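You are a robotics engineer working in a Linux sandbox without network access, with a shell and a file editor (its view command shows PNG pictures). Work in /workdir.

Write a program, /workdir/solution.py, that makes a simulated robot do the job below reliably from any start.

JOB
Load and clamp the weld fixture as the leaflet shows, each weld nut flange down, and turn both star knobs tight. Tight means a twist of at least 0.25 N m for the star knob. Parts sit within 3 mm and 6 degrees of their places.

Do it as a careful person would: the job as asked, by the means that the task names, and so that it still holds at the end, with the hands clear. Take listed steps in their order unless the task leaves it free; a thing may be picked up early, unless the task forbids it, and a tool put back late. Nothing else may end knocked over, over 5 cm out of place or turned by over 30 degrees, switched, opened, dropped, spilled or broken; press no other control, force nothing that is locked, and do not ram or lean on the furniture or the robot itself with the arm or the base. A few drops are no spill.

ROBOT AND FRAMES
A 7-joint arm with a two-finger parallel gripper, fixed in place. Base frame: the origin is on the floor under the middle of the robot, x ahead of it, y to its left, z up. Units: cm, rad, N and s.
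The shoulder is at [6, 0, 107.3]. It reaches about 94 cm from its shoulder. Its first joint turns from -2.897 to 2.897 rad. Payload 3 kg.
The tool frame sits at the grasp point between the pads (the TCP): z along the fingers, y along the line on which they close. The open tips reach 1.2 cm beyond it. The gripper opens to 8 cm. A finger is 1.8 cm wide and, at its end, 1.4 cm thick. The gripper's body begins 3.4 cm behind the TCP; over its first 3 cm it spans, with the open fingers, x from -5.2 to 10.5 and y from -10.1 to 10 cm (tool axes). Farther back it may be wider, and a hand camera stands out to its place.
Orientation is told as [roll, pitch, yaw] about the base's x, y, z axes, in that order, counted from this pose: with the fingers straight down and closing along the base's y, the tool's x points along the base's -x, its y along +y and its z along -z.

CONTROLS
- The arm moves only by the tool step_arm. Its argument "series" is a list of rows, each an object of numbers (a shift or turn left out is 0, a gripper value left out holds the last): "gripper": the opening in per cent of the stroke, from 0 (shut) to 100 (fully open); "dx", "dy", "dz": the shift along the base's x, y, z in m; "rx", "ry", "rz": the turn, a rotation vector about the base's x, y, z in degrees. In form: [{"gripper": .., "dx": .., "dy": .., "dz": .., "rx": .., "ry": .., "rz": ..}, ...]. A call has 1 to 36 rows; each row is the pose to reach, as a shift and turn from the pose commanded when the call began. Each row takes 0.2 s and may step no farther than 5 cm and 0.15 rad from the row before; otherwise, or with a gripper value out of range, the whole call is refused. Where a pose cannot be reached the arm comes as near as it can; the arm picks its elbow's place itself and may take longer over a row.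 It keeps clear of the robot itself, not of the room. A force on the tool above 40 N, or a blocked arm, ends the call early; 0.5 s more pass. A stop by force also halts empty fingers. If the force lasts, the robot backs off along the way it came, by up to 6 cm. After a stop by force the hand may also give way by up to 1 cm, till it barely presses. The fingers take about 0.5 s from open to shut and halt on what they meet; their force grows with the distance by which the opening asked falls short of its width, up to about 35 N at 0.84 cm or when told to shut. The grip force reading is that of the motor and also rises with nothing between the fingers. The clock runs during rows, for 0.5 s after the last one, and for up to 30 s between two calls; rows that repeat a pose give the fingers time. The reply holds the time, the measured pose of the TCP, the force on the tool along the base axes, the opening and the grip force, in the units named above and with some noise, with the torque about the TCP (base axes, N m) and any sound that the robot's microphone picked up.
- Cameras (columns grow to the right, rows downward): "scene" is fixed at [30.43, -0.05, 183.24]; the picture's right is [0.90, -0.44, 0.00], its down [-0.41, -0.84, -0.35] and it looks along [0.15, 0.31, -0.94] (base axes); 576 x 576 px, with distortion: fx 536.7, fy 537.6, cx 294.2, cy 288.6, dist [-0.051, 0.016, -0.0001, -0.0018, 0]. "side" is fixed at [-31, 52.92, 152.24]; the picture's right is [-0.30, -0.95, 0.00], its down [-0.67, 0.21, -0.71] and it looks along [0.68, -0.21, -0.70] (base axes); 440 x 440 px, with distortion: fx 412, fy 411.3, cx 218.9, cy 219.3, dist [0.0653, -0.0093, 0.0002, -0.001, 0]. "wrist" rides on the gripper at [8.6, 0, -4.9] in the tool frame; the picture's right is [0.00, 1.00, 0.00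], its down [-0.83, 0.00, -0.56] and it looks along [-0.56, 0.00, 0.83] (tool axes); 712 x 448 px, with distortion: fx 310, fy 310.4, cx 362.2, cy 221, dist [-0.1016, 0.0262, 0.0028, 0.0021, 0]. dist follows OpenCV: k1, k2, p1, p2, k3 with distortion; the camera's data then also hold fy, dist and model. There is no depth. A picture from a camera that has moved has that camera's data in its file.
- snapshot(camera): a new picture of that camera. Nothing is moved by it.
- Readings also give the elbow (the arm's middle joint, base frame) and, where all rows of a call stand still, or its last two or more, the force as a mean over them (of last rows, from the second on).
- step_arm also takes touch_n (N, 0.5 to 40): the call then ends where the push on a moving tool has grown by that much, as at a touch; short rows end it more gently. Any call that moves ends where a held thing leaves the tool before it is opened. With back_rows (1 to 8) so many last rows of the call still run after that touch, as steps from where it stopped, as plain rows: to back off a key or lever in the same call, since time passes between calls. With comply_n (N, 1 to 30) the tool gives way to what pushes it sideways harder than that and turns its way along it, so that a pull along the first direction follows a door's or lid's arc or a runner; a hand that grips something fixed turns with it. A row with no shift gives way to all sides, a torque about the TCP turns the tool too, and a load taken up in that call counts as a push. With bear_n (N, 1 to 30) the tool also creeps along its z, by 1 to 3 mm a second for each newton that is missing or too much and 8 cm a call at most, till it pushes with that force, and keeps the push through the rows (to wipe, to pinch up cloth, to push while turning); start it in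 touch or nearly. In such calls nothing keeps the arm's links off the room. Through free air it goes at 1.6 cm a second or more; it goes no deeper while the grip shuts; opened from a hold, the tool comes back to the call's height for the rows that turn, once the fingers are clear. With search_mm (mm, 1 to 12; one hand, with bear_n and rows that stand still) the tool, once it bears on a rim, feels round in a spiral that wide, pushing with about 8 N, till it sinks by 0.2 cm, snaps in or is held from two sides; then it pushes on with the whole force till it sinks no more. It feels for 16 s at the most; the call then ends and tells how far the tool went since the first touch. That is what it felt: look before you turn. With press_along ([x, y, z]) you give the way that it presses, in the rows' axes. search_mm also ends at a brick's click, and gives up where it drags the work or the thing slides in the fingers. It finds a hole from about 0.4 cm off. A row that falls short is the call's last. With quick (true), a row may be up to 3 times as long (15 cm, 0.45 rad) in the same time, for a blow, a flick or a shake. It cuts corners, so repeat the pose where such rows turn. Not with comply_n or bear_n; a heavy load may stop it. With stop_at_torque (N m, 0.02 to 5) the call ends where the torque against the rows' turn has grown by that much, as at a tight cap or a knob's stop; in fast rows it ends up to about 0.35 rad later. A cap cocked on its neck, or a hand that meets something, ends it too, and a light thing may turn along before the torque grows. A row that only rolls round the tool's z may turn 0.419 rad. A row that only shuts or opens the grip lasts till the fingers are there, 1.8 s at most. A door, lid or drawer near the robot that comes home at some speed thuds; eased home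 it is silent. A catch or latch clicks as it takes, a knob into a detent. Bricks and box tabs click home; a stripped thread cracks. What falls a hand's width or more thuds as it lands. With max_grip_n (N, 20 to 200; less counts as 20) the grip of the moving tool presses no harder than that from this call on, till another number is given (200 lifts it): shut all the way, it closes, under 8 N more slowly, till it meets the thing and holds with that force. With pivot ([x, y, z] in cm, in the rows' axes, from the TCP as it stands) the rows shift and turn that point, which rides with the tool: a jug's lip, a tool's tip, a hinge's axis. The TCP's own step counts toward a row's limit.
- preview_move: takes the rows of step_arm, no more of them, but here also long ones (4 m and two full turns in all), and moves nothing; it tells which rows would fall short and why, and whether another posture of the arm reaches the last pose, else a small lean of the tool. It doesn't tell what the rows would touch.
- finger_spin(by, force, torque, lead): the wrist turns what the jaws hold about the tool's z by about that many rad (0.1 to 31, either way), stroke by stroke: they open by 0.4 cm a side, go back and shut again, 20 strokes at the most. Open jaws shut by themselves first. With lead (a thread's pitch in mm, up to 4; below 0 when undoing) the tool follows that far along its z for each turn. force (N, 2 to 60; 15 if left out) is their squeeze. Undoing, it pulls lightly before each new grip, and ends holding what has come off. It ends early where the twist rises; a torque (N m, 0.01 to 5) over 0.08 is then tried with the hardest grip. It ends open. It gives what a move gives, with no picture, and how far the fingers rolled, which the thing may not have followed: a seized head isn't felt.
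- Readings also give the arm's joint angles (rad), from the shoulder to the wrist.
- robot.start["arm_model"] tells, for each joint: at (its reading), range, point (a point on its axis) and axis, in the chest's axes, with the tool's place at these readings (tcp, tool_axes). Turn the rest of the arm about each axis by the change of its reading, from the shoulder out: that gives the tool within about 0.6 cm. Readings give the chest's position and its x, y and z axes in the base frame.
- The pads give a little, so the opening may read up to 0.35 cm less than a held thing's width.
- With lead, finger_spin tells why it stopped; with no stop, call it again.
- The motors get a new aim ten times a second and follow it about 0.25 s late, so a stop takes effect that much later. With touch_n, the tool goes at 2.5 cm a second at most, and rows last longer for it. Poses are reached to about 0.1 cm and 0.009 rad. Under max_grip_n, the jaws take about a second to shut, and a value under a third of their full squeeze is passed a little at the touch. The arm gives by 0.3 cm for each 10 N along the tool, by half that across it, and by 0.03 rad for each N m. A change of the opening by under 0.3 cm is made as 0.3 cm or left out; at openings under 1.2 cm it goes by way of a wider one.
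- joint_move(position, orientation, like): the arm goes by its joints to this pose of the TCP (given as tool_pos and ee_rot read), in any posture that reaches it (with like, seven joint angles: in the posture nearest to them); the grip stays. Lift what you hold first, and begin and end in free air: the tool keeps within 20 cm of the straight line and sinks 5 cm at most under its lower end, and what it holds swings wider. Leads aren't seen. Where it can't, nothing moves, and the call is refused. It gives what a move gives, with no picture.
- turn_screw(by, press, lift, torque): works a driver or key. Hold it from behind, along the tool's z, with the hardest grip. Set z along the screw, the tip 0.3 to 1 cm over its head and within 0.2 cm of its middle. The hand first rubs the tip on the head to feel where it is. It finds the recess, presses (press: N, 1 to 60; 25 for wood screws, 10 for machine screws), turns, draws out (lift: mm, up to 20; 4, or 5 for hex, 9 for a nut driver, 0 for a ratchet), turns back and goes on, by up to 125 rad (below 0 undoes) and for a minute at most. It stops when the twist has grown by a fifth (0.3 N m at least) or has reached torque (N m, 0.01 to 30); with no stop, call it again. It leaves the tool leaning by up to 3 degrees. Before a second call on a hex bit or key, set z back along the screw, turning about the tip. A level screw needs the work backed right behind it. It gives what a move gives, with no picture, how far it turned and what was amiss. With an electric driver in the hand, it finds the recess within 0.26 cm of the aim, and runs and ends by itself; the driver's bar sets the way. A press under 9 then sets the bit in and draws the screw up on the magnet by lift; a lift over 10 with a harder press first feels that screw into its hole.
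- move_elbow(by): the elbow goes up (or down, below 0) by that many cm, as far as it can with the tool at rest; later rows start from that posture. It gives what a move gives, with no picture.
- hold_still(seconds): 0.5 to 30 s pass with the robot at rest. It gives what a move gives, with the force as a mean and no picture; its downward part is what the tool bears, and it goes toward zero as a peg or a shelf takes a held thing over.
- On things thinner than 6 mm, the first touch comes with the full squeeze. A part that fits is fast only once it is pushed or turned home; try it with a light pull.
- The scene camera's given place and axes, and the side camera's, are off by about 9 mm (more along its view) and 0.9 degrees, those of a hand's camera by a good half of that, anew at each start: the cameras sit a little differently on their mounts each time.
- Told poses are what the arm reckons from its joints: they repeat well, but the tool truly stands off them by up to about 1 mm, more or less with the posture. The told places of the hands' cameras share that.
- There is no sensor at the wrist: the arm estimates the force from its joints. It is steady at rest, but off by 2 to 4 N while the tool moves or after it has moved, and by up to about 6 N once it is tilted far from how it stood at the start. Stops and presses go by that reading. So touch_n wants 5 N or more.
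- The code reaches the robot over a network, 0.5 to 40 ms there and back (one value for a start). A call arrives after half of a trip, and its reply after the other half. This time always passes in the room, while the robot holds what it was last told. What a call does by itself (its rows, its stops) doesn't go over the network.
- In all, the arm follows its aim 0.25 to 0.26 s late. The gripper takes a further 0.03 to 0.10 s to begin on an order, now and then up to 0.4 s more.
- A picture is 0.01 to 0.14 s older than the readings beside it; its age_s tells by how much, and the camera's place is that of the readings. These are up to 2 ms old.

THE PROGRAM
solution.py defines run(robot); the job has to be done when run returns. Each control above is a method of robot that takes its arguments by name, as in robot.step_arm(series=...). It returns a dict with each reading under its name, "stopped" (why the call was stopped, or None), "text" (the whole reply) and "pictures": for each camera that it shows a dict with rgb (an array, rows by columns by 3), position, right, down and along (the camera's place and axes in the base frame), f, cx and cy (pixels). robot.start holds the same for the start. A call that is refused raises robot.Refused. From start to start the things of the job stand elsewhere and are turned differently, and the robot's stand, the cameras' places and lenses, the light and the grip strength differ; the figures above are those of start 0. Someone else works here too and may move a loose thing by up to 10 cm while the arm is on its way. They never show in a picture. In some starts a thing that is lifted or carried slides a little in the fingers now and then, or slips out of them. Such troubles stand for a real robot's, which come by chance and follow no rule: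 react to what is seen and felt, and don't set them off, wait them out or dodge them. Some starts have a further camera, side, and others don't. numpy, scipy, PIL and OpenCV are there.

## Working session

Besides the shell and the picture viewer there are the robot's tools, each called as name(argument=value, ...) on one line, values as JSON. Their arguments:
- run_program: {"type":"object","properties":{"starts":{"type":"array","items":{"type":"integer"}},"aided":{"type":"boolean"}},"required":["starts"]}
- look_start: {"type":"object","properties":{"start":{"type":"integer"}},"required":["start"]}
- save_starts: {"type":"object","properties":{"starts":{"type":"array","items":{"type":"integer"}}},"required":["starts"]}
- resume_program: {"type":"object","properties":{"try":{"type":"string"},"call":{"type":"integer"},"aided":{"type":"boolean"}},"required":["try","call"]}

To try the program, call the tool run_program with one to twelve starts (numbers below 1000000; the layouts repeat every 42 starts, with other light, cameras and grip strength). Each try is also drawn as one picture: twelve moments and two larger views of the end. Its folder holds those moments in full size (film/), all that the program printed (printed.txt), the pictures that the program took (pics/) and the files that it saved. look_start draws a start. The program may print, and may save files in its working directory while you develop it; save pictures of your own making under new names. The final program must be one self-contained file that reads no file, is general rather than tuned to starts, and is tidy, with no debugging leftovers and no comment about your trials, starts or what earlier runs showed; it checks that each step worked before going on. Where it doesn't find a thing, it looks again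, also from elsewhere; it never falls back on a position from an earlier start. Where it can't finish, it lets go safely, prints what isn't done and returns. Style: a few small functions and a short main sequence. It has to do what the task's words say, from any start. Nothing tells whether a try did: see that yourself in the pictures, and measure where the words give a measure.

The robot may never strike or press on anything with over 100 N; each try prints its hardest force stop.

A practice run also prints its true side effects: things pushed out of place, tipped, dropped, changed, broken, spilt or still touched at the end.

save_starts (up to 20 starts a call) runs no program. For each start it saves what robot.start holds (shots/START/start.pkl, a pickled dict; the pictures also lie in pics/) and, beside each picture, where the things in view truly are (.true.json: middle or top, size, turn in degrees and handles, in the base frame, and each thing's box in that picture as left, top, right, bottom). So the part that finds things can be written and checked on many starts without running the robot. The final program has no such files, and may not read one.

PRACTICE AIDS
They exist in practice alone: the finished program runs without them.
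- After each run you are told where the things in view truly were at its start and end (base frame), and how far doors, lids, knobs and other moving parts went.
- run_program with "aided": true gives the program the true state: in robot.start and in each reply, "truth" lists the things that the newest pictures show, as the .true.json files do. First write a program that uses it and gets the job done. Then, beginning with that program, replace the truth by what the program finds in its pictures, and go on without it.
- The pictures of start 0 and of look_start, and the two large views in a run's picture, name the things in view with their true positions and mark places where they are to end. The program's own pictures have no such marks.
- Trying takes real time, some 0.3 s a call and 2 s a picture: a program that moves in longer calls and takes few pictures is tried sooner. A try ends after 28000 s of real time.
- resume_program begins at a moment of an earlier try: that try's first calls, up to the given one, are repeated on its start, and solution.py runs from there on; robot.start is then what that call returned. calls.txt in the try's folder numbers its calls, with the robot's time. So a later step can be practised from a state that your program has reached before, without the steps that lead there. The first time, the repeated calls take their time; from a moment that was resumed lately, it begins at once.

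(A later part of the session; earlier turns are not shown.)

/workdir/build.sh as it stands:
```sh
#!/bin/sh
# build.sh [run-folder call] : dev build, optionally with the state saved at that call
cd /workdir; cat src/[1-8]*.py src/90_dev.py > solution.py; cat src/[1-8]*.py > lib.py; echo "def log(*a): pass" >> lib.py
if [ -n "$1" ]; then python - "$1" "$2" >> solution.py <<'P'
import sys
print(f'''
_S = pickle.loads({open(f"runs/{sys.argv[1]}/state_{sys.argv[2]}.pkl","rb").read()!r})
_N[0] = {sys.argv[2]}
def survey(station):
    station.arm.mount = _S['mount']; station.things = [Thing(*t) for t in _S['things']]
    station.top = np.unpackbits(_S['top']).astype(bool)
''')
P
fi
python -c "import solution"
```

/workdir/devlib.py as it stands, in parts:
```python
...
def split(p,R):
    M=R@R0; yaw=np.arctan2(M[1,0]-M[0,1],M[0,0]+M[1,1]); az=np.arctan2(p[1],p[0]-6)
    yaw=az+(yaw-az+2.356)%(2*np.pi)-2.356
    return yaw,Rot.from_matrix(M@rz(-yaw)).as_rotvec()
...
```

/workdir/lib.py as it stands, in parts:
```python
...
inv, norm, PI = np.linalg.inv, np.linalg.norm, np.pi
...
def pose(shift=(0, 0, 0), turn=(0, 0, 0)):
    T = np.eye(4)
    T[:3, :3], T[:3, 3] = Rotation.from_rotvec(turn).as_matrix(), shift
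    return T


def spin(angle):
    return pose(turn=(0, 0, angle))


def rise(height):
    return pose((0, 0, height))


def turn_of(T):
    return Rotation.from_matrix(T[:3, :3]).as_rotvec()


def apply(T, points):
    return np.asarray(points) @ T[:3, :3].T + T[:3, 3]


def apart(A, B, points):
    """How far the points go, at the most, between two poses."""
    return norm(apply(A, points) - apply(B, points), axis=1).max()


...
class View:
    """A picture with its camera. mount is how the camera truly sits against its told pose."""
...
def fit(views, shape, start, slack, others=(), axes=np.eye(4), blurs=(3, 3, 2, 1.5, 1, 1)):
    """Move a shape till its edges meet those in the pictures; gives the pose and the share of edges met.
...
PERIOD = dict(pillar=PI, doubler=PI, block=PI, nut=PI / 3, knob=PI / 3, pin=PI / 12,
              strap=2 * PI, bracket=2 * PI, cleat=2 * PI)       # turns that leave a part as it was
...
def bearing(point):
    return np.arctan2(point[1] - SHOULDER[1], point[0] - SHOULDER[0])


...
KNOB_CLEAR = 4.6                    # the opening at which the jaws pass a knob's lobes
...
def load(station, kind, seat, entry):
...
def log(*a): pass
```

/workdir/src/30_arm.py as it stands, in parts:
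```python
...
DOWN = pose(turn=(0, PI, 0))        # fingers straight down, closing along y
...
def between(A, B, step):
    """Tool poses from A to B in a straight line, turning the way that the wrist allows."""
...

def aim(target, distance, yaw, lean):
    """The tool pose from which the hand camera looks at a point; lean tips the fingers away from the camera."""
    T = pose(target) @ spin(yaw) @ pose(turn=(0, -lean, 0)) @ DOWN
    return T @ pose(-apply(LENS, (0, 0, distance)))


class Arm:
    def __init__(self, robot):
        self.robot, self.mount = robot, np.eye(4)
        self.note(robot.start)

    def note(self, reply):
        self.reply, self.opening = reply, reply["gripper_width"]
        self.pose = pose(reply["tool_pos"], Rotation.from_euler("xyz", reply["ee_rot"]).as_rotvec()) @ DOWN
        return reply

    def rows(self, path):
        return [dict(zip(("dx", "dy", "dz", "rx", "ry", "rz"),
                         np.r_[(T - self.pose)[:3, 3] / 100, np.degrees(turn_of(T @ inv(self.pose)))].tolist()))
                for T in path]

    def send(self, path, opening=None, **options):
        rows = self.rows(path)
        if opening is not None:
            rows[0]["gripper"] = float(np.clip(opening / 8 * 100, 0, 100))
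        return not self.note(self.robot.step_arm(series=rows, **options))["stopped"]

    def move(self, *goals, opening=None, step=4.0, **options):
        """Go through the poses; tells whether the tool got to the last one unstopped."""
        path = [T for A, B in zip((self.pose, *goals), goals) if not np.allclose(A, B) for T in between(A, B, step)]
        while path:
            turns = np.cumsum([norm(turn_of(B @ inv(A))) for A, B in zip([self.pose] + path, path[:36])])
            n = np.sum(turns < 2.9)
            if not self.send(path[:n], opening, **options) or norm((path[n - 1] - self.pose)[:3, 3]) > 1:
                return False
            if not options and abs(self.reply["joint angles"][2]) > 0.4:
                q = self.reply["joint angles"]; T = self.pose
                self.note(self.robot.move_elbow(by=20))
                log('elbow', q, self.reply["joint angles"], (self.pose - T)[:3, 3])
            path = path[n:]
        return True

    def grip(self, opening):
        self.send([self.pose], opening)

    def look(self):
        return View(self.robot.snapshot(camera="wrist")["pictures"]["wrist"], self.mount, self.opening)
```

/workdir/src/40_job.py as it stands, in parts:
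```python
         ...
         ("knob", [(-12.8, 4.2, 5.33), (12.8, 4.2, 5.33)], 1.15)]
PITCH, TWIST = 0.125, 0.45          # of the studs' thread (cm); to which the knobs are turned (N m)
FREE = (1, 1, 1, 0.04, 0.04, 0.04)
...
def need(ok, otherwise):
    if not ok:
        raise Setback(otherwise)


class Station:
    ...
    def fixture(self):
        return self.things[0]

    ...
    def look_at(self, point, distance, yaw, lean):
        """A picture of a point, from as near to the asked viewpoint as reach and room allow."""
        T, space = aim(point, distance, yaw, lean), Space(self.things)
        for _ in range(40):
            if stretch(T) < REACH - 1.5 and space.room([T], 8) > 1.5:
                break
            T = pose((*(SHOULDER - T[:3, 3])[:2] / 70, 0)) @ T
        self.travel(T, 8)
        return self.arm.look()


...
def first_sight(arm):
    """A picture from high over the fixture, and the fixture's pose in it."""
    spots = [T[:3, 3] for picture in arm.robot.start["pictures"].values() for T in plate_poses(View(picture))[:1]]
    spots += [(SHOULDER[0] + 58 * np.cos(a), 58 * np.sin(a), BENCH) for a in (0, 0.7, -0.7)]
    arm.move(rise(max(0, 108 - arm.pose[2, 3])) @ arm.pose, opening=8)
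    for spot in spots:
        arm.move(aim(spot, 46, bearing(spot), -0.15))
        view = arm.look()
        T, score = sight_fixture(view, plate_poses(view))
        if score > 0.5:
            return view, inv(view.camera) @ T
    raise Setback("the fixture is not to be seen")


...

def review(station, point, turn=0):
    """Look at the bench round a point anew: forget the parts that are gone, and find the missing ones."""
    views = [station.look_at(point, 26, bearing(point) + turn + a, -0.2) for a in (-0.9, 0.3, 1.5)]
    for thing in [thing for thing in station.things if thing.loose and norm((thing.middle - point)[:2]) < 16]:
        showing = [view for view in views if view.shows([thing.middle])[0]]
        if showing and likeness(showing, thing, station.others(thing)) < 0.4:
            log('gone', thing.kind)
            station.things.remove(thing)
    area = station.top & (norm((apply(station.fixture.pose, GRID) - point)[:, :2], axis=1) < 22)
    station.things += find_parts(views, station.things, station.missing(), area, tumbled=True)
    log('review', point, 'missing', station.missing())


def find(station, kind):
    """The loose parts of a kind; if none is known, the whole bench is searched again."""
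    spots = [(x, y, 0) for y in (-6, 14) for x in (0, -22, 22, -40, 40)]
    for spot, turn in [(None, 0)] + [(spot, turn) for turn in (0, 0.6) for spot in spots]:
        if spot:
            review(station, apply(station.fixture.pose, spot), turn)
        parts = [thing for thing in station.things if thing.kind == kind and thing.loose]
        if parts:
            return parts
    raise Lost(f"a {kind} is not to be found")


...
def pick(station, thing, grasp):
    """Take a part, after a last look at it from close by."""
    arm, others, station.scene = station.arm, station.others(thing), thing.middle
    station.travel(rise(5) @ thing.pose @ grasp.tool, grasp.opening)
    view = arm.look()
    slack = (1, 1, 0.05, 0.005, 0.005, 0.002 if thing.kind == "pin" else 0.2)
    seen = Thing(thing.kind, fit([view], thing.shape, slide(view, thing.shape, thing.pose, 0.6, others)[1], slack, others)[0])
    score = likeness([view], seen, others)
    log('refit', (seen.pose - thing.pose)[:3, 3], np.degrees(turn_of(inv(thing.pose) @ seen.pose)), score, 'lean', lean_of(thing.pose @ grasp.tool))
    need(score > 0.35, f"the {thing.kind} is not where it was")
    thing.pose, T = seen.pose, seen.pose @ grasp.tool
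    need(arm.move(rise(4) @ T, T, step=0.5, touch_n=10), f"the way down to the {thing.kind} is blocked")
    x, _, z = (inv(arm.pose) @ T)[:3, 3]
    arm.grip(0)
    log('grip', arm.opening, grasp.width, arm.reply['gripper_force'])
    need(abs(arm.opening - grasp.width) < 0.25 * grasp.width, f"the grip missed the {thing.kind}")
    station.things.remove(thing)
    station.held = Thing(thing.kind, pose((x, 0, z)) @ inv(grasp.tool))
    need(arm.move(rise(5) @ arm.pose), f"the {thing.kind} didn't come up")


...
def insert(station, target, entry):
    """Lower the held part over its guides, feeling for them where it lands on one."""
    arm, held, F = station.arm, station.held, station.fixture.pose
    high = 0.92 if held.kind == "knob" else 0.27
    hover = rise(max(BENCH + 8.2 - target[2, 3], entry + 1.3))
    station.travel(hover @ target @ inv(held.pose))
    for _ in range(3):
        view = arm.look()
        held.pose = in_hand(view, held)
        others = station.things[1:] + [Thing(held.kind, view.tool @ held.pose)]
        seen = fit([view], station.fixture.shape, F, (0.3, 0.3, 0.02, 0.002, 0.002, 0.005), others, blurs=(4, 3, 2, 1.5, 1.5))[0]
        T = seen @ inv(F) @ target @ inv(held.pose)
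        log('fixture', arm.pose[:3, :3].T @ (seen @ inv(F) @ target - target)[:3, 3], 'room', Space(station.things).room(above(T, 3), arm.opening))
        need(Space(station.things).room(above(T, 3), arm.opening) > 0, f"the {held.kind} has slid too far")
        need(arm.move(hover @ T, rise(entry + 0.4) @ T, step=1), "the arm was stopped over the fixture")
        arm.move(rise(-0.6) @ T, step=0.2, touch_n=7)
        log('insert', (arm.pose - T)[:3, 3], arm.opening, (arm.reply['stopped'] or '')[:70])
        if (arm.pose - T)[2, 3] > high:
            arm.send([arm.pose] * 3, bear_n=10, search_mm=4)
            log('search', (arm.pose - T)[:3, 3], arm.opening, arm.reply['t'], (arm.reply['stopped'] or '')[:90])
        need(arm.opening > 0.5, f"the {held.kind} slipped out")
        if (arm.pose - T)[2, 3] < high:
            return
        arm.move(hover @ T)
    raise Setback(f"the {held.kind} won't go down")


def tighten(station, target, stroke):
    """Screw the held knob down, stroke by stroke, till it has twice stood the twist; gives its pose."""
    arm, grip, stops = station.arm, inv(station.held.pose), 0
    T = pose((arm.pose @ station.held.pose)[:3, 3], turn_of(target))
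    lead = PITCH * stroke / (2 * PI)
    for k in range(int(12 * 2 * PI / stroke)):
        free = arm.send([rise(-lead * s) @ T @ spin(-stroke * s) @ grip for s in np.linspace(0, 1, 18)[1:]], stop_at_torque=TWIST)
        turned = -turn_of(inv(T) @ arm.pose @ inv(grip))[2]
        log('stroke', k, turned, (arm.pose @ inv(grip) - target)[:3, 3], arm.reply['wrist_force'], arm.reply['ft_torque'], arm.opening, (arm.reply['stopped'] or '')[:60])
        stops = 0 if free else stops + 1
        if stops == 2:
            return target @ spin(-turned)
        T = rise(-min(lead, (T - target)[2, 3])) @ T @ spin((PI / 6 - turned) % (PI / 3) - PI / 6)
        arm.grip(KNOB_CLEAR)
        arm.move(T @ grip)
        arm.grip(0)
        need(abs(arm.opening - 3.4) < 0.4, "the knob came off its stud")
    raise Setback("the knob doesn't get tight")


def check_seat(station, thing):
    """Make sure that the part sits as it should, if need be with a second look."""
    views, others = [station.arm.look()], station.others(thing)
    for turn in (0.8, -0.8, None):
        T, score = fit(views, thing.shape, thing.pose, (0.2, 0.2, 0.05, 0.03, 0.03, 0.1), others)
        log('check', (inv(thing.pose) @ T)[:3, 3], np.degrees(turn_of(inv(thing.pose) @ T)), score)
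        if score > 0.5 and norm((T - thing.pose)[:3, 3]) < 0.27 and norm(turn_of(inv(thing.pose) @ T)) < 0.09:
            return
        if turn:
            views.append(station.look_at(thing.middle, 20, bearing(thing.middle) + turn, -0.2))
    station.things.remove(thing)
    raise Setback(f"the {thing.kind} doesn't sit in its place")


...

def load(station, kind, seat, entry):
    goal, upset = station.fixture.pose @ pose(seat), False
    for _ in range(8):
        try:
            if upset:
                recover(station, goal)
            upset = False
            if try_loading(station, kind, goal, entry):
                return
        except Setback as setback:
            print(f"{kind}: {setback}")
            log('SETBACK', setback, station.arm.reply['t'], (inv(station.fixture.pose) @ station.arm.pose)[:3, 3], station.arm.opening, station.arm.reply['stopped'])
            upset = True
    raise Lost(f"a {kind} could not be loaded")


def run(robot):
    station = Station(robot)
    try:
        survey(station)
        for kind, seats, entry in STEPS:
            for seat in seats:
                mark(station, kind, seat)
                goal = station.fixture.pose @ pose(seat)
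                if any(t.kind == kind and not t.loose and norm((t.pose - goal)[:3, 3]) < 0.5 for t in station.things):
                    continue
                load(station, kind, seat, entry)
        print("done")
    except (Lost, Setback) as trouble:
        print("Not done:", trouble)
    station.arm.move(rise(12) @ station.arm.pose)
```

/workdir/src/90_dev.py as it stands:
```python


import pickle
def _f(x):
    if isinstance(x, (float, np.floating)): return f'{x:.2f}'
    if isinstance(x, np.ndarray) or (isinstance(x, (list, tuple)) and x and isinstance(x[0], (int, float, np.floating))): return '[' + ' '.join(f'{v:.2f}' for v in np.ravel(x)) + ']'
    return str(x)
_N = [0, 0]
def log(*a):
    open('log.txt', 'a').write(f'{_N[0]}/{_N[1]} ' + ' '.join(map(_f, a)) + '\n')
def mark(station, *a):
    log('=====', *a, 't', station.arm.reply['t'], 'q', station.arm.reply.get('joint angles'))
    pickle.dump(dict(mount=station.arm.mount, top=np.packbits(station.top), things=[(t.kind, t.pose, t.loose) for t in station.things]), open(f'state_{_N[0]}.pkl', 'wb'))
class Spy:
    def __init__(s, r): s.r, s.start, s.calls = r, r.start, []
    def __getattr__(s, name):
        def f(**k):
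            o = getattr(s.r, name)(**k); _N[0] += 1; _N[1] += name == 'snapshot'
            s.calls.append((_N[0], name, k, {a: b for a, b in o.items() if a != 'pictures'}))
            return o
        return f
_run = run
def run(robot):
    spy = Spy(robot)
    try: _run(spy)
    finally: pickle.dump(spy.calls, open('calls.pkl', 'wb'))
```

```bash
cd /workdir && head -48 runs/012_start0/log.txt | cut -c1-190
```

```text
310/0 ===== pin [-10.30 0.00 1.85] t 367.80 q [0.31 0.56 0.19 1.90 -0.16 0.69 -0.20]
310/0 ===== pin [10.30 0.00 1.85] t 367.80 q [0.31 0.56 0.19 1.90 -0.16 0.69 -0.20]
310/0 ===== block [0.00 0.00 1.33] t 367.80 q [0.31 0.56 0.19 1.90 -0.16 0.69 -0.20]
310/0 ===== pillar [0.00 0.00 2.25] t 367.80 q [0.31 0.56 0.19 1.90 -0.16 0.69 -0.20]
310/0 ===== doubler [-5.80 0.00 3.03] t 367.80 q [0.31 0.56 0.19 1.90 -0.16 0.69 -0.20]
310/0 ===== doubler [5.80 0.00 3.03] t 367.80 q [0.31 0.56 0.19 1.90 -0.16 0.69 -0.20]
310/0 ===== nut [-7.30 0.00 4.38] t 367.80 q [0.31 0.56 0.19 1.90 -0.16 0.69 -0.20]
310/0 ===== nut [-4.30 0.00 4.38] t 367.80 q [0.31 0.56 0.19 1.90 -0.16 0.69 -0.20]
310/0 ===== nut [4.30 0.00 4.38] t 367.80 q [0.31 0.56 0.19 1.90 -0.16 0.69 -0.20]
310/0 ===== nut [7.30 0.00 4.38] t 367.80 q [0.31 0.56 0.19 1.90 -0.16 0.69 -0.20]
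310/0 ===== bracket [0.00 0.00 3.03] t 367.80 q [0.31 0.56 0.19 1.90 -0.16 0.69 -0.20]
310/0 ===== cleat [-5.80 -4.00 2.43] t 367.80 q [0.31 0.56 0.19 1.90 -0.16 0.69 -0.20]
310/0 ===== cleat [5.80 -4.00 2.43] t 367.80 q [0.31 0.56 0.19 1.90 -0.16 0.69 -0.20]
310/0 ===== strap [-12.80 4.20 4.13] t 367.80 q [0.31 0.56 0.19 1.90 -0.16 0.69 -0.20]
310/0 ===== strap [12.80 4.20 4.13] t 367.80 q [0.31 0.56 0.19 1.90 -0.16 0.69 -0.20]
310/0 ===== knob [-12.80 4.20 5.33] t 367.80 q [0.31 0.56 0.19 1.90 -0.16 0.69 -0.20]
312/1 refit [0.04 -0.06 0.04] [0.11 0.05 -0.05] 0.87 lean 0.00
314/1 grip 3.29 3.40 34.80
317/1 elbow [0.36 0.62 0.57 1.94 -0.50 0.72 -1.40] [0.46 0.59 0.46 1.95 -0.40 0.69 -1.45] [0.02 0.03 0.02]
318/2 inhand [-0.02 0.02 0.05] [-0.01 -0.54 -0.01] 0.78 0.78 0.08
318/2 fixture [-0.01 0.04 -0.04] room 0.89
320/2 elbow [0.46 0.62 0.45 1.94 -0.41 0.68 -1.46] [0.59 0.58 0.31 1.95 -0.28 0.66 -1.54] [0.00 0.03 0.03]
321/2 insert [0.10 0.03 0.79] 3.29 stopped in row 6: the force on the tool changed by as much as was aske
322/2 stroke 0 2.10 [0.00 0.00 0.80] [1.50 3.30 -1.30] [0.08 -0.20 0.02] 3.29 
326/2 stroke 1 2.09 [0.08 0.03 0.76] [0.00 2.60 -1.00] [-0.33 -0.51 -0.04] 3.31 
330/2 stroke 2 2.10 [-0.01 0.01 0.75] [-1.30 3.40 1.50] [0.08 -0.33 0.07] 3.29 
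334/2 stroke 3 2.09 [0.07 0.04 0.64] [-5.00 3.80 0.70] [-0.07 -0.27 0.19] 3.31 
338/2 stroke 4 2.10 [-0.03 -0.03 0.64] [-4.90 0.20 -1.00] [0.02 -0.30 -0.03] 3.29 
342/2 stroke 5 2.09 [0.04 0.02 0.61] [-1.60 1.10 -1.00] [-0.05 -0.25 0.02] 3.31 
346/2 stroke 6 2.10 [0.05 0.02 0.50] [-2.70 2.30 -0.20] [-0.01 -0.11 0.04] 3.31 
350/2 stroke 7 2.10 [-0.02 -0.01 0.54] [-5.30 1.00 1.80] [-0.07 -0.30 0.08] 3.29 
354/2 stroke 8 2.10 [-0.00 -0.01 0.47] [-2.30 -0.50 0.50] [0.12 -0.19 -0.01] 3.29 
358/2 stroke 9 2.09 [-0.02 -0.02 0.37] [-7.00 -2.80 -2.30] [-0.01 -0.16 0.11] 3.29 
362/2 stroke 10 2.10 [-0.01 -0.01 0.32] [-6.00 -3.60 -0.30] [0.04 -0.31 0.12] 3.29 
366/2 stroke 11 2.10 [-0.06 -0.03 0.43] [-7.50 -4.80 1.60] [-0.22 -0.08 0.02] 3.29 
370/2 stroke 12 2.09 [-0.01 -0.01 0.13] [-3.00 -3.80 -2.30] [0.17 0.14 0.03] 3.29 
374/2 stroke 13 2.10 [-0.04 0.01 0.46] [-6.00 -7.10 6.40] [0.16 -0.15 0.00] 3.26 
378/2 stroke 14 2.10 [-0.06 -0.05 -0.04] [-6.30 -4.30 -5.40] [0.16 -0.46 0.02] 3.29 
382/2 stroke 15 2.09 [-0.08 -0.04 0.33] [-7.00 -5.00 3.50] [-0.02 -0.05 -0.07] 3.29 
386/2 stroke 16 2.10 [-0.08 -0.06 -0.01] [-5.60 -4.40 -0.60] [0.06 -0.44 0.03] 3.31 
389/2 elbow [0.48 0.65 0.43 1.92 -0.42 0.67 -1.44] [0.64 0.61 0.26 1.93 -0.26 0.64 -1.53] [0.05 -0.08 0.04]
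391/2 stroke 17 2.09 [-0.09 -0.04 0.15] [-7.50 -7.10 3.00] [0.30 0.10 0.06] 3.29 
395/2 stroke 18 0.57 [0.10 -0.10 -0.03] [-3.90 -0.50 -0.50] [0.03 -0.76 -0.30] 3.29 stopped in row 6: the torque grew by the amount asked; the c
399/2 stroke 19 0.03 [0.09 0.03 -0.02] [-2.40 -0.60 2.00] [-0.58 -0.34 -0.23] 3.29 stopped in row 2: the torque grew by the amount asked; the c
402/2 elbow [0.48 0.54 0.43 1.95 -0.34 0.72 -1.95] [0.69 0.50 0.21 1.96 -0.16 0.70 -2.06] [-0.05 -0.04 0.04]
403/3 check [0.00 -0.01 0.01] [0.10 -0.83 5.35] 0.23
405/4 check [0.03 -0.01 0.02] [0.09 -1.38 5.63] 0.28
407/5 check [0.06 -0.03 0.03] [-0.39 -1.75 6.95] 0.30
```

```bash
cd /workdir && python - <<'P'
import pickle,numpy as np
from scipy.spatial.transform import Rotation as R
for run,lo,hi in (('011_start0',205,232),('012_start0',366,392)):
  c=pickle.load(open(f'runs/{run}/calls.pkl','rb'))
  cmd=None
  for n,name,k,o in c:
    if name=='snapshot': continue
    p=np.array(o['tool_pos']); r=R.from_euler('xyz',o['ee_rot'])
    if name=='step_arm' and cmd is not None and not o['stopped']:
        w=k['series'][-1]; cmd=(cmd[0]+100*np.array([w['dx'],w['dy'],w['dz']]),R.from_rotvec([w['rx'],w['ry'],w['rz']],degrees=True)*cmd[1])
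    elif name!='move_elbow': cmd=(p,r)
    if lo<=n<=hi: print(n,name,len(k.get('series',[])),(p-cmd[0]).round(2),(r*cmd[1].inv()).as_rotvec(degrees=True).round(1),o['wrist_force'],bool(o['stopped']))
P
```

```text
205 step_arm 1 [-0.03 -0.01 -0.  ] [-0.3  0.1 -0.2] [-0.3, 2.3, 0.2] False
207 step_arm 2 [-0.01 -0.05 -0.06] [-0.4  0.1 -0.2] [-1.2, -0.4, -3.0] False
208 step_arm 14 [-0.03 -0.01 -0.  ] [-0.3  0.1 -0.2] [-0.3, -0.1, 0.1] False
209 step_arm 1 [ 0.01 -0.06  0.01] [-0.3  0.2 -0.1] [-2.1, 0.0, 0.8] False
211 step_arm 1 [ 0.02  0.01 -0.02] [-0.4  0.3 -0.1] [-1.5, -0.4, -0.1] False
212 step_arm 1 [-0.01 -0.01 -0.04] [-0.1  0.3  0. ] [-0.8, -0.2, -0.3] False
213 step_arm 1 [ 0.04 -0.08  0.03] [-0.2  0.4 -0.5] [-0.7, -2.0, -0.6] False
214 step_arm 13 [0. 0. 0.] [0. 0. 0.] [-2.5, 0.0, 0.6] True
215 step_arm 1 [0. 0. 0.] [-0.2 -0.5  0. ] [-2.4, 0.5, 0.9] False
216 step_arm 2 [-0.02  0.03 -0.09] [ 0.1 -0.1 -0. ] [-1.8, 0.0, -0.8] False
218 step_arm 11 [ 0.06 -0.02 -0.05] [-0.  -0.2 -0.1] [-0.4, 0.6, 0.7] False
220 step_arm 1 [0.08 0.   0.14] [-0.1 -0.2  0.2] [-3.9, 0.6, 0.9] False
221 step_arm 5 [-0.03  0.01  0.01] [-0.1 -0.2 -0. ] [-1.1, 0.1, 1.3] False
223 step_arm 1 [-0.04 -0.02  0.02] [ 0.1 -0.4  0. ] [-0.9, -0.3, 0.7] False
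225 step_arm 2 [-0.04 -0.   -0.02] [ 0.1 -0.4  0. ] [0.9, 0.2, -0.3] False
226 step_arm 14 [-0.04  0.06 -0.07] [ 0.  -0.3  0.4] [-3.1, -1.8, -1.8] False
227 step_arm 1 [-0.02 -0.06 -0.02] [-0.1 -0.2  0. ] [-1.3, -0.4, -0.5] False
229 step_arm 1 [-0.02  0.03 -0.02] [ 0.2 -0.3 -0.2] [-0.8, -0.6, 1.5] False
230 step_arm 1 [ 0.03 -0.01 -0.07] [-0.  -0.2  0.1] [-0.4, 0.4, 0.0] False
231 step_arm 1 [-0.03 -0.   -0.03] [ 0.2 -0.2  0. ] [-2.1, -0.3, 0.1] False
232 step_arm 11 [0. 0. 0.] [0. 0. 0.] [-1.2, 1.2, 1.3] True
366 step_arm 17 [-0.31 -0.12  0.13] [-0.2  0.4 -0.1] [-7.5, -4.8, 1.6] False
367 step_arm 1 [-0.31 -0.12  0.12] [-0.2  0.5 -0.1] [-1.5, 0.4, -1.1] False
368 step_arm 17 [-0.15  0.03 -0.01] [-0.1 -0.4  0.1] [-0.2, 0.1, 0.4] False
369 step_arm 1 [-0.22 -0.14 -0.04] [-0.2 -0.2 -0. ] [-2.8, -3.1, 1.1] False
370 step_arm 17 [-0.29 -0.14 -0.2 ] [-0.2  0.3  0.2] [-3.0, -3.8, -2.3] False
371 step_arm 1 [-0.29 -0.14 -0.2 ] [-0.2  0.3  0.2] [0.7, 0.0, -0.1] False
372 step_arm 17 [-0.11  0.06  0.05] [-0.  -0.1 -0. ] [-1.0, 0.5, 0.2] False
373 step_arm 1 [0. 0. 0.] [0. 0. 0.] [-1.5, 0.2, -0.2] True
374 step_arm 17 [-0.1  -0.01  0.21] [ 0.4  0.1 -0.1] [-6.0, -7.1, 6.4] False
375 step_arm 1 [-0.1   0.    0.21] [ 0.4  0.1 -0.1] [-1.3, -3.1, 1.5] False
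376 step_arm 17 [-0.02  0.01 -0.02] [-0.3  0.   0.2] [-0.1, -0.1, -1.8] False
377 step_arm 1 [-0.02 -0.03 -0.02] [-0.3  0.   0.2] [-2.1, -3.3, -0.6] False
378 step_arm 17 [-0.15 -0.07 -0.27] [-0.   0.3  0.1] [-6.3, -4.3, -5.4] False
379 step_arm 1 [-0.15 -0.05 -0.25] [0.  0.2 0.1] [-2.7, -0.7, -0.6] False
380 step_arm 17 [ 0.07  0.   -0.08] [-0.4  0.   0.4] [-0.9, -0.4, 1.7] False
381 step_arm 1 [-0.04 -0.11 -0.09] [-0.5  0.1  0. ] [-2.8, -3.4, 1.2] False
382 step_arm 17 [-0.17 -0.15  0.07] [0.5 0.6 0.1] [-7.0, -5.0, 3.5] False
383 step_arm 1 [-0.17 -0.14  0.08] [0.6 0.6 0.1] [-1.8, 1.5, 0.1] False
384 step_arm 17 [ 0.03  0.05 -0.01] [-0.3 -0.   0.3] [-2.1, -0.8, -1.7] False
385 step_arm 1 [0. 0. 0.] [0. 0. 0.] [-1.4, -1.3, 0.6] True
386 step_arm 17 [-0.14 -0.06 -0.13] [-0.1 -0.1 -0.2] [-5.6, -4.4, -0.6] False
387 step_arm 1 [-0.14 -0.05 -0.11] [-0.1 -0.2 -0.4] [-2.1, -1.7, -1.3] False
388 step_arm 17 [-0.04  0.04 -0.07] [-0.1  0.3  0.1] [-1.2, -0.9, -1.0] False
389 move_elbow 0 [ 0.01 -0.04 -0.03] [-0.2 -0.  -0. ] [-0.7, 0.4, -1.5] False
390 step_arm 1 [-0.03 -0.08 -0.03] [-0.3  0.1 -0. ] [-2.4, -2.3, -0.6] False
391 step_arm 17 [-0.18 -0.13  0.04] [0.6 0.6 0.3] [-7.5, -7.1, 3.0] False
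392 step_arm 1 [-0.18 -0.13  0.03] [0.6 0.6 0.3] [-2.3, -0.1, -1.7] False
```

```bash
cd /workdir && python - <<'P'
import pickle,collections
C=collections.Counter()
for run in ('011_start0','012_start0'):
  for n,name,k,o in pickle.load(open(f'runs/{run}/calls.pkl','rb')):
    if o.get('stopped'):
        import re; C[re.sub(r'\d+','N',o['stopped'])[:230]]+=1
    if run[2]=='2' and n in(373,395): print(o['text'][-260:])
for k,v in C.items(): print(v,k)
P
sed -n '49,70p' runs/012_start0/log.txt | cut -c1-170
```

```text
01, 107.29]
chest axes: [[1.0, 0.0, 0.0], [0.0, 1.0, 0.0], [0.0, 0.0, 1.0]]
stops so far: 1, the hardest at 40 N
stopped in row 1: the force on the tool passed its limit at 40 N (the readings are from after the stop); the commanded pose is now the measured one
's z of: [3.84, -3.142]
chest position: [-0.0, -0.01, 107.29]
chest axes: [[1.0, 0.0, 0.0], [0.0, 1.0, 0.0], [0.0, 0.0, 1.0]]
stops so far: 2, the hardest at 40 N
stopped in row 6: the torque grew by the amount asked; the commanded pose is now the measured one
42 stopped in row N: the force on the tool changed by as much as was asked; the commanded pose now lies on the row's line, as far along as the tool got
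4 stopped in row N: it sank and bears again, or is held from two sides; the commanded pose is now the measured one
1 the grip shut on nothing
2 the jaws are shut, and hold nothing
1 the twist at the wrist rose to the torque asked for
2 stopped in row N: the force on the tool passed its limit at N N (the readings are from after the stop); the commanded pose is now the measured one
2 stopped in row N: the torque grew by the amount asked; the commanded pose is now the measured one
407/5 SETBACK the knob doesn't sit in its place 581.40 [-12.96 3.99 18.34] 7.99 None
413/8 review [44.40 48.43 80.38] missing ['knob']
415/9 refit [0.06 0.04 0.04] [0.04 -0.03 -0.19] 0.88 lean 0.00
417/9 grip 3.29 3.40 34.60
420/10 inhand [0.03 0.02 0.06] [-0.00 -0.82 0.02] 0.74 0.74 0.11
420/10 fixture [-0.02 0.05 -0.01] room 0.78
422/10 insert [0.04 0.07 2.16] 3.29 stopped in row 3: the force on the tool changed by as much as was aske
423/10 search [0.05 0.13 2.15] 3.29 620.40 
425/11 inhand [0.01 0.02 0.06] [-0.01 -0.85 0.02] 0.77 0.77 0.10
425/11 fixture [-0.02 0.02 -0.09] room 0.86
427/11 insert [-0.00 0.02 2.06] 3.29 stopped in row 3: the force on the tool changed by as much as was aske
428/11 search [-0.11 0.10 2.06] 3.29 640.60 
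430/12 inhand [-0.00 0.02 0.05] [0.01 -0.92 0.01] 0.75 0.75 0.09
430/12 fixture [0.00 0.04 -0.04] room 0.81
432/12 insert [0.03 0.06 2.12] 3.29 stopped in row 3: the force on the tool changed by as much as was aske
433/12 search [-0.06 0.09 2.10] 3.29 660.60 
434/12 SETBACK the knob won't go down 661.30 [-12.84 4.03 9.82] 3.29 None
438/12 set down [-17.19 -21.63 1.95] [0.03 0.04 -0.02] None
446/15 seed red [-17.25 -21.55 0.60] knob 0.95
446/15 review [23.05 33.29 75.05] missing ['knob']
448/16 refit [0.02 -0.05 0.05] [-0.05 0.05 -0.11] 0.86 lean 0.02
450/16 grip 3.29 3.40 35.30
```

```bash
cd /workdir && python - <<'P'
s=open('src/30_arm.py').read()
a=s.index('class Arm:')
s=s[:a]+'''class Arm:
    """pose is where the tool is; aim is where it has been told to be, which the rows count from."""

    def __init__(self, robot):
        self.robot, self.mount = robot, np.eye(4)
        self.note(robot.start)
        self.aim = self.pose

    def note(self, reply):
        self.reply, self.opening = reply, reply["gripper_width"]
        self.pose = pose(reply["tool_pos"], Rotation.from_euler("xyz", reply["ee_rot"]).as_rotvec()) @ DOWN

    def send(self, path, opening=None, **options):
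        """One call through the poses; tells whether the tool got to the last one unstopped."""
        steps = [np.r_[(T - self.aim)[:3, 3] / 100, np.degrees(turn_of(T @ inv(self.aim)))] for T in path]
        rows = [dict(zip(("dx", "dy", "dz", "rx", "ry", "rz"), step.tolist())) for step in steps]
        if opening is not None:
            rows[0]["gripper"] = float(np.clip(opening / 8 * 100, 0, 100))
        self.note(self.robot.step_arm(series=rows, **options))
        done = not self.reply["stopped"] and apart(path[-1], self.pose, 5 * np.eye(3)) < 0.7
        self.aim = path[-1] if done and "bear_n" not in options else self.pose
        return done

    def move(self, *goals, opening=None, step=4.0, **options):
        """Go through the poses in straight lines; tells whether the tool got to the last one unstopped."""
        path = [T for A, B in zip((self.aim, *goals), goals) if not np.allclose(A, B) for T in between(A, B, step)]
        while path:
            turns = np.cumsum([norm(turn_of(B @ inv(A))) for A, B in zip([self.aim] + path, path[:36])])
            n = np.sum(turns < 2.9)
            if not self.send(path[:n], opening, **options):
                return False
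            if not options:
                self.aim = between(self.aim, self.pose, norm((self.aim - self.pose)[:3, 3]) / 2.5 + 1e-9)[0]
                if abs(self.reply["joint angles"][2]) > 0.5:
                    self.note(self.robot.move_elbow(by=20))
                    log('elbow', self.reply["joint angles"], (self.pose - self.aim)[:3, 3])
            path = path[n:]
        return True

    def grip(self, opening, force=200):
        self.send([self.aim], opening, max_grip_n=force)

    def look(self):
        return View(self.robot.snapshot(camera="wrist")["pictures"]["wrist"], self.mount, self.opening)
'''
s=s.replace('def aim(target','def facing(target')
open('src/30_arm.py','w').write(s)
s=open('src/40_job.py').read()
s=s.replace('arm.move(aim(','arm.move(facing(').replace('space = aim(','space = facing(')
s=s.replace('''            return target @ spin(-turned)
''','''            for tq in (0.6, 0.8, 1.0, 1.3) if target[0, 3] > 55 else ():
                A = arm.pose
                arm.send([arm.aim @ spin(a) for a in np.arange(1, 20) * 0.03], stop_at_torque=tq)
                log('more', tq, turn_of(inv(A) @ arm.pose)[2], arm.reply['ft_torque'], arm.opening, arm.reply['text'].split('chest axes')[1][55:])
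                A = arm.pose; arm.grip(KNOB_CLEAR); log('open', arm.reply['ft_torque']); arm.send([A]); arm.grip(0)
            return pose(target[:3, 3], turn_of(T @ spin(-turned)))
''')
s=s.replace('''        arm.grip(0)
        need(abs(arm.opening - 3.4)''','''        arm.grip(0, 30)
        log('regrip', (arm.pose - arm.aim)[:3, 3], arm.reply['wrist_force'], arm.reply['ft_torque'], arm.reply['gripper_force'], arm.reply['stopped'])
        need(abs(arm.opening - 3.4)''')
s=s.replace('''        need(arm.move(hover @ T, rise(entry + 0.4) @ T, step=1), "the arm was stopped over the fixture")
        arm.move(rise(-0.6) @ T, step=0.2, touch_n=7)''','''        arm.move(hover @ T, rise(-0.6) @ T, step=0.25, touch_n=7)''')
s=s.replace('arm.send([arm.pose] * 3','arm.send([arm.aim] * 3')
s=s.replace('''                mark(station, kind, seat)
''','').replace('''                load(station, kind, seat, entry)''','''                mark(station, kind, seat)
                load(station, kind, seat, entry)''')
open('src/40_job.py','w').write(s)
P
./build.sh 011_start0 310
```

```text
(no output)
```

resume_program(try="011_start0", call=310)

```text
start 0: the program ran to its end; ended at 1030 s after 338 calls; force stops 0; side effects: none; picture: runs/013_start0/film.png
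truly, at the start (base frame, cm): backing block middle [28.2, 58.3, 76.0], turned -155.0 degrees; hinge pillar middle [32.8, 25.8, 74.9], turned 138.0 degrees; door stay bracket middle [79.1, 4.3, 75.9], turned -44.0 degrees; pilot pin middle [45.9, 54.5, 76.5], turned 100.0 degrees; hinge doubler middle [18.1, 56.3, 74.7], turned -23.0 degrees; angle cleat middle [52.6, 9.9, 75.2], turned -116.0 degrees; clamp strap middle [76.0, 26.6, 74.6], turned 25.0 degrees; pilot pin middle [27.4, 68.3, 76.5], turned -146.0 degrees; hinge doubler middle [13.0, 64.8, 74.7], turned -56.0 degrees; angle cleat middle [65.7, 0.8, 75.2], turned 57.0 degrees; clamp strap middle [69.6, 17.3, 74.6], turned -130.0 degrees; weld nut middle [25.0, 73.0, 74.5], turned 75.0 degrees; weld nut middle [42.5, 29.0, 74.5], turned 136.0 degrees; weld nut middle [30.6, 65.2, 74.5], turned -38.0 degrees; weld nut middle [28.9, 43.0, 74.5], turned -160.0 degrees; star knob middle [59.3, 17.6, 75.0], turned 64.0 degrees
truly, at the end (base frame, cm): backing block middle [50.6, 36.4, 77.4], turned 135.0 degrees; hinge pillar middle [50.6, 36.4, 77.2], turned 135.0 degrees; door stay bracket middle [50.5, 36.4, 79.0], turned -45.0 degrees; pilot pin middle [43.3, 43.7, 78.3], turned 53.0 degrees; hinge doubler middle [46.4, 40.6, 77.8], turned -45.0 degrees; angle cleat middle [43.7, 37.8, 77.7], turned -46.0 degrees; clamp strap middle [43.7, 47.7, 78.8], turned -45.0 degrees; pilot pin middle [57.9, 29.1, 78.3], turned 170.0 degrees; hinge doubler middle [54.7, 32.4, 77.8], turned -45.0 degrees; angle cleat middle [51.8, 29.5, 77.7], turned -45.0 degrees; clamp strap middle [61.7, 29.5, 78.8], turned -45.0 degrees; weld nut middle [55.7, 31.2, 78.9], turned 15.0 degrees; weld nut middle [45.3,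 41.6, 78.9], turned -166.0 degrees; weld nut middle [53.6, 33.3, 78.9], turned -44.0 degrees; weld nut middle [47.5, 39.4, 78.9], turned -165.0 degrees; star knob middle [44.5, 48.4, 80.4], turned 61.0 degrees
knob: the knob doesn't sit in its place
Not done: a knob is not to be found
```

```bash
cd /workdir; cut -c1-200 runs/013_start0/log.txt | awk '!/stroke|regrip/ || /stroke (0|1|5|9|13|1[6-9]|2.) / || /stopped/ || NR%9==0' | head -70
```

```text
310/0 ===== knob [-12.80 4.20 5.33] t 367.80 q [0.31 0.56 0.19 1.90 -0.16 0.69 -0.20]
312/1 refit [0.01 -0.05 0.01] [0.09 0.04 0.17] 0.88 lean 0.00
314/1 grip 3.29 3.40 34.80
317/1 elbow [0.46 0.59 0.46 1.94 -0.40 0.70 -1.46] [0.04 0.00 -0.01]
318/2 inhand [-0.02 0.02 0.04] [-0.02 -0.76 0.02] 0.77 0.77 0.07
318/2 fixture [0.00 0.03 -0.04] room 0.86
319/2 insert [0.07 0.04 0.76] 3.29 stopped in row 12: the force on the tool changed by as much as was ask
320/2 stroke 0 2.09 [0.03 0.01 0.77] [-3.10 -0.40 0.00] [-0.10 -0.27 0.02] 3.29 
323/2 regrip [0.01 0.02 0.00] [-1.50 0.80 -0.30] [-0.07 -0.30 -0.02] 27.50 None
324/2 stroke 1 2.10 [0.03 0.01 0.72] [-1.90 0.10 -0.90] [-0.12 -0.26 0.06] 3.31 
340/2 stroke 5 2.10 [0.08 0.03 0.56] [-0.30 -0.90 1.00] [-0.14 -0.38 0.03] 3.31 
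356/2 stroke 9 2.10 [0.03 -0.00 0.38] [-1.20 -1.40 0.30] [0.02 -0.29 0.02] 3.31 
359/2 regrip [-0.03 0.01 -0.01] [-3.00 -1.00 -0.40] [-0.04 -0.50 0.00] 27.80 None
372/2 stroke 13 2.10 [0.03 0.01 0.23] [-1.80 -0.60 0.10] [-0.13 -0.13 0.10] 3.31 
376/2 stroke 14 2.10 [0.02 0.01 0.18] [-2.40 -0.50 -1.60] [0.05 -0.27 0.04] 3.31 
384/2 stroke 16 2.10 [-0.02 -0.01 0.06] [-2.80 -0.80 1.20] [0.03 -0.28 0.02] 3.31 
388/2 stroke 17 2.10 [-0.00 -0.02 0.01] [-3.20 -2.30 1.50] [-0.36 -0.21 0.11] 3.31 
392/2 stroke 18 0.39 [0.07 -0.03 0.06] [0.50 2.30 0.40] [-0.26 -0.08 -0.31] 3.31 stopped in row 4: the torque grew by the amount asked; the c
395/2 regrip [0.01 -0.04 0.03] [-0.70 1.70 0.50] [0.00 -0.49 -0.12] 27.30 None
396/2 stroke 19 0.07 [0.06 -0.02 0.05] [-1.80 -1.50 2.50] [-0.28 -0.05 -0.21] 3.31 stopped in row 2: the torque grew by the amount asked; the c
399/3 check [-0.07 -0.10 -0.01] [0.52 0.54 -0.10] 0.90
399/3 ===== knob [12.80 4.20 5.33] t 569.20 q [0.50 0.53 0.42 1.95 -0.32 0.72 -1.02]
401/4 refit [0.04 -0.01 0.02] [0.03 -0.03 -0.16] 0.89 lean 0.00
403/4 grip 3.29 3.40 35.00
406/5 inhand [-0.10 0.02 0.06] [0.00 -1.57 0.00] 0.78 0.78 0.14
406/5 fixture [0.01 0.05 -0.03] room 0.89
407/5 insert [0.08 0.03 0.79] 3.29 stopped in row 11: the force on the tool changed by as much as was ask
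408/5 stroke 0 2.09 [0.00 -0.00 0.78] [2.70 2.90 -1.70] [-0.03 0.18 0.02] 3.29 
412/5 stroke 1 2.09 [0.07 0.05 0.72] [0.70 3.00 -2.40] [-0.21 -0.20 0.04] 3.31 
427/5 regrip [0.03 -0.00 0.08] [-1.80 0.60 0.30] [-0.07 -0.27 0.01] 27.20 None
428/5 stroke 5 2.09 [0.00 0.01 0.64] [-3.20 0.10 -1.70] [-0.04 -0.45 0.01] 3.31 
444/5 stroke 9 2.10 [-0.02 0.01 0.38] [-5.30 -0.70 1.10] [-0.01 -0.18 0.05] 3.31 
460/5 stroke 13 2.10 [-0.05 0.01 0.20] [-4.80 -1.80 1.00] [0.16 -0.09 0.05] 3.31 
463/5 regrip [0.01 -0.00 -0.03] [-3.20 0.90 1.10] [-0.19 -0.43 0.05] 27.70 None
472/5 stroke 16 2.10 [0.06 0.02 0.06] [-2.40 0.40 0.10] [-0.24 -0.21 0.00] 3.31 
476/5 stroke 17 2.10 [0.00 0.02 0.11] [-5.60 0.10 3.60] [-0.01 -0.42 0.00] 3.31 
480/5 stroke 18 0.39 [0.01 0.03 0.09] [-1.60 0.00 2.60] [-0.39 0.04 -0.34] 3.31 stopped in row 4: the torque grew by the amount asked; the c
484/5 stroke 19 0.04 [0.06 -0.02 0.04] [-2.10 1.80 -2.30] [0.21 -0.50 -0.34] 3.31 stopped in row 2: the torque grew by the amount asked; the c
485/5 more 0.60 0.05 [-0.02 -0.31 -0.33] 3.31 topped in row 4: the torque grew by the amount asked; the commanded pose is now the measured one
486/5 open [0.03 -0.26 0.06]
489/5 more 0.80 0.15 [-0.18 -0.56 0.01] 3.31 topped in row 7: the torque grew by the amount asked; the commanded pose is now the measured one
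490/5 open [-0.16 -0.05 0.04]
493/5 more 1.00 0.14 [-0.10 -0.34 -0.19] 3.31 topped in row 7: the torque grew by the amount asked; the commanded pose is now the measured one
494/5 open [-0.11 -0.17 0.01]
497/5 more 1.30 0.24 [-0.25 -0.28 0.48] 3.34 topped in row 11: the torque grew by the amount asked; the commanded pose is now the measured one
498/5 open [-0.02 -0.10 0.04]
503/6 check [0.02 0.00 0.00] [-0.49 -0.58 -1.88] 0.34
505/7 check [0.02 -0.00 -0.00] [-0.75 -0.45 -1.03] 0.39
507/8 check [0.02 0.01 0.01] [-0.50 -0.43 3.38] 0.37
507/8 SETBACK the knob doesn't sit in its place 797.20 [12.55 4.09 18.28] 7.99 None
514/11 review [62.51 30.34 80.38] missing ['knob']
520/14 seed red [15.73 7.33 3.20] knob 0.12
520/14 review [46.24 32.17 74.00] missing ['knob']
524/15 elbow [0.56 0.25 0.54 2.19 -0.23 0.95 -0.13] [0.02 -0.01 -0.02]
527/16 elbow [0.47 0.25 0.62 2.24 -0.50 0.78 -1.14] [-0.01 -0.03 0.00]
528/17 review [30.68 47.72 74.00] missing ['knob']
535/20 review [61.81 16.62 74.00] missing ['knob']
537/20 elbow [1.03 0.43 0.37 1.91 0.00 0.95 0.90] [-0.01 -0.00 0.02]
542/22 elbow [1.07 0.42 0.33 1.94 -0.44 0.87 -1.20] [-0.03 0.01 0.04]
543/23 review [17.95 60.45 74.00] missing ['knob']
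550/26 review [74.54 3.90 74.00] missing ['knob']
556/29 seed red [17.28 4.48 3.20] knob 0.14
556/29 review [60.38 46.32 74.00] missing ['knob']
562/32 review [44.82 61.87 74.00] missing ['knob']
569/35 review [75.94 30.77 74.00] missing ['knob']
575/38 review [32.09 74.59 74.00] missing ['knob']
582/41 review [88.68 18.05 74.00] missing ['knob']
588/44 review [46.24 32.17 74.00] missing ['knob']
594/47 review [30.68 47.72 74.00] missing ['knob']
601/50 review [61.81 16.62 74.00] missing ['knob']
```

```bash
cd /workdir && python - <<'P'
s=open('src/40_job.py').read()
a=s.index("            for tq in"); b=s.index("            return pose(target[:3, 3], turn_of(T @")
s=s[:a]+s[b:]
s=s.replace("        log('regrip', (arm.pose - arm.aim)[:3, 3], arm.reply['wrist_force'], arm.reply['ft_torque'], arm.reply['gripper_force'], arm.reply['stopped'])\n","")
s=s.replace("        log('stroke', k,","        if k == 0 or not free: log('stroke', k,")
s=s.replace("0.125, 0.45 ","0.125, 0.6  ")
s=s.replace('''        T, score = fit(views, thing.shape, thing.pose, (0.2, 0.2, 0.05, 0.03, 0.03, 0.1), others)
''','''        starts = [thing.pose @ spin(a) for a in ((0, -0.35, 0.35) if PERIOD[thing.kind] < 2 else (0,))]
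        T, score = max((fit(views, thing.shape, T, (0.2, 0.2, 0.05, 0.03, 0.03, 0.1), others) for T in starts), key=lambda f: f[1])
''').replace("norm(turn_of(inv(thing.pose) @ T)) < 0.09","norm(turn_of(inv(thing.pose) @ T)[:2 if PERIOD[thing.kind] < 2 else 3]) < 0.09")
s=s.replace('''    for spot, turn in [(None, 0)] + [(spot, turn) for turn in (0, 0.6) for spot in spots]:
        if spot:
            review(station, apply(station.fixture.pose, spot), turn)''','''    for spot in [None] + spots:
        if spot:
            review(station, apply(station.fixture.pose, spot))''').replace('def review(station, point, turn=0)','def review(station, point)').replace('bearing(point) + turn + a','bearing(point) + a')
open('src/40_job.py','w').write(s)
P
./build.sh; cat > rep.py <<'P'
"""rep.py RUN... : the unusual lines of the logs, with the truth at setbacks"""
import sys,glob,re,pickle,numpy as np
NAME=dict(pin='pilot pin',block='backing block',pillar='hinge pillar',doubler='hinge doubler',nut='weld nut',bracket='door stay bracket',cleat='angle cleat',strap='clamp strap',knob='star knob')
num=lambda s:[float(x) for x in re.findall(r'-?\d+\.\d+',s)]
for r in sys.argv[1:]:
  for d in sorted(glob.glob(f'runs/{r}_*')):
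    L=open(d+'/log.txt').read().splitlines(); print('##',d,L[-1].split()[0]); head=None; n=dict(search=0,insert=0); began=False
    try: calls={c[0]:c for c in pickle.load(open(d+'/calls.pkl','rb'))}
    except Exception: calls={}
    for l in L:
        if ' ' not in l or not re.match(r'\d+/\d+ ',l): continue
        k=l.split()[1]; v=num(l); show=False
        if k=='=====': head=' '.join(l.split()[:6]); kind=l.split()[2]; began=True; continue
        if k in n: n[k]+=1
        if k in('SETBACK','fetch','gone','set','review','flip','note'): show=True
        if k=='mount': show='missing []' not in l
        if k=='seed': show=began
        if k=='refit': show=v[6]<0.5 or np.hypot(*v[:2])>0.3
        if k=='inhand': show=v[-1]>0.25 or v[6]<0.5
        if k=='check': show=v[6]<0.55 or np.linalg.norm(v[:3])>0.22
        if k=='search': show=v[2]>(0.9 if kind=='knob' else 0.2)
        if k=='grip': show=abs(v[0]-v[1])>0.2
        if k=='stroke': show=l.split()[2] not in('0','17','18','19','20')
        if show:
            if head: print(head); head=None
            print('  ',l[:170])
            if k=='SETBACK':
                c=[calls[i] for i in range(int(l.split('/')[0]),0,-1) if i in calls and 'truth' in calls[i][3]][:1]
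                for t in c[0][3]['truth'] if c else []:
                    if t['name']==NAME[kind]: print('      truth',t['centre'],'tilt',t['tilt'],t['foot_top_z'])
    print('  ',n)
P
```

```text
(no output)
```

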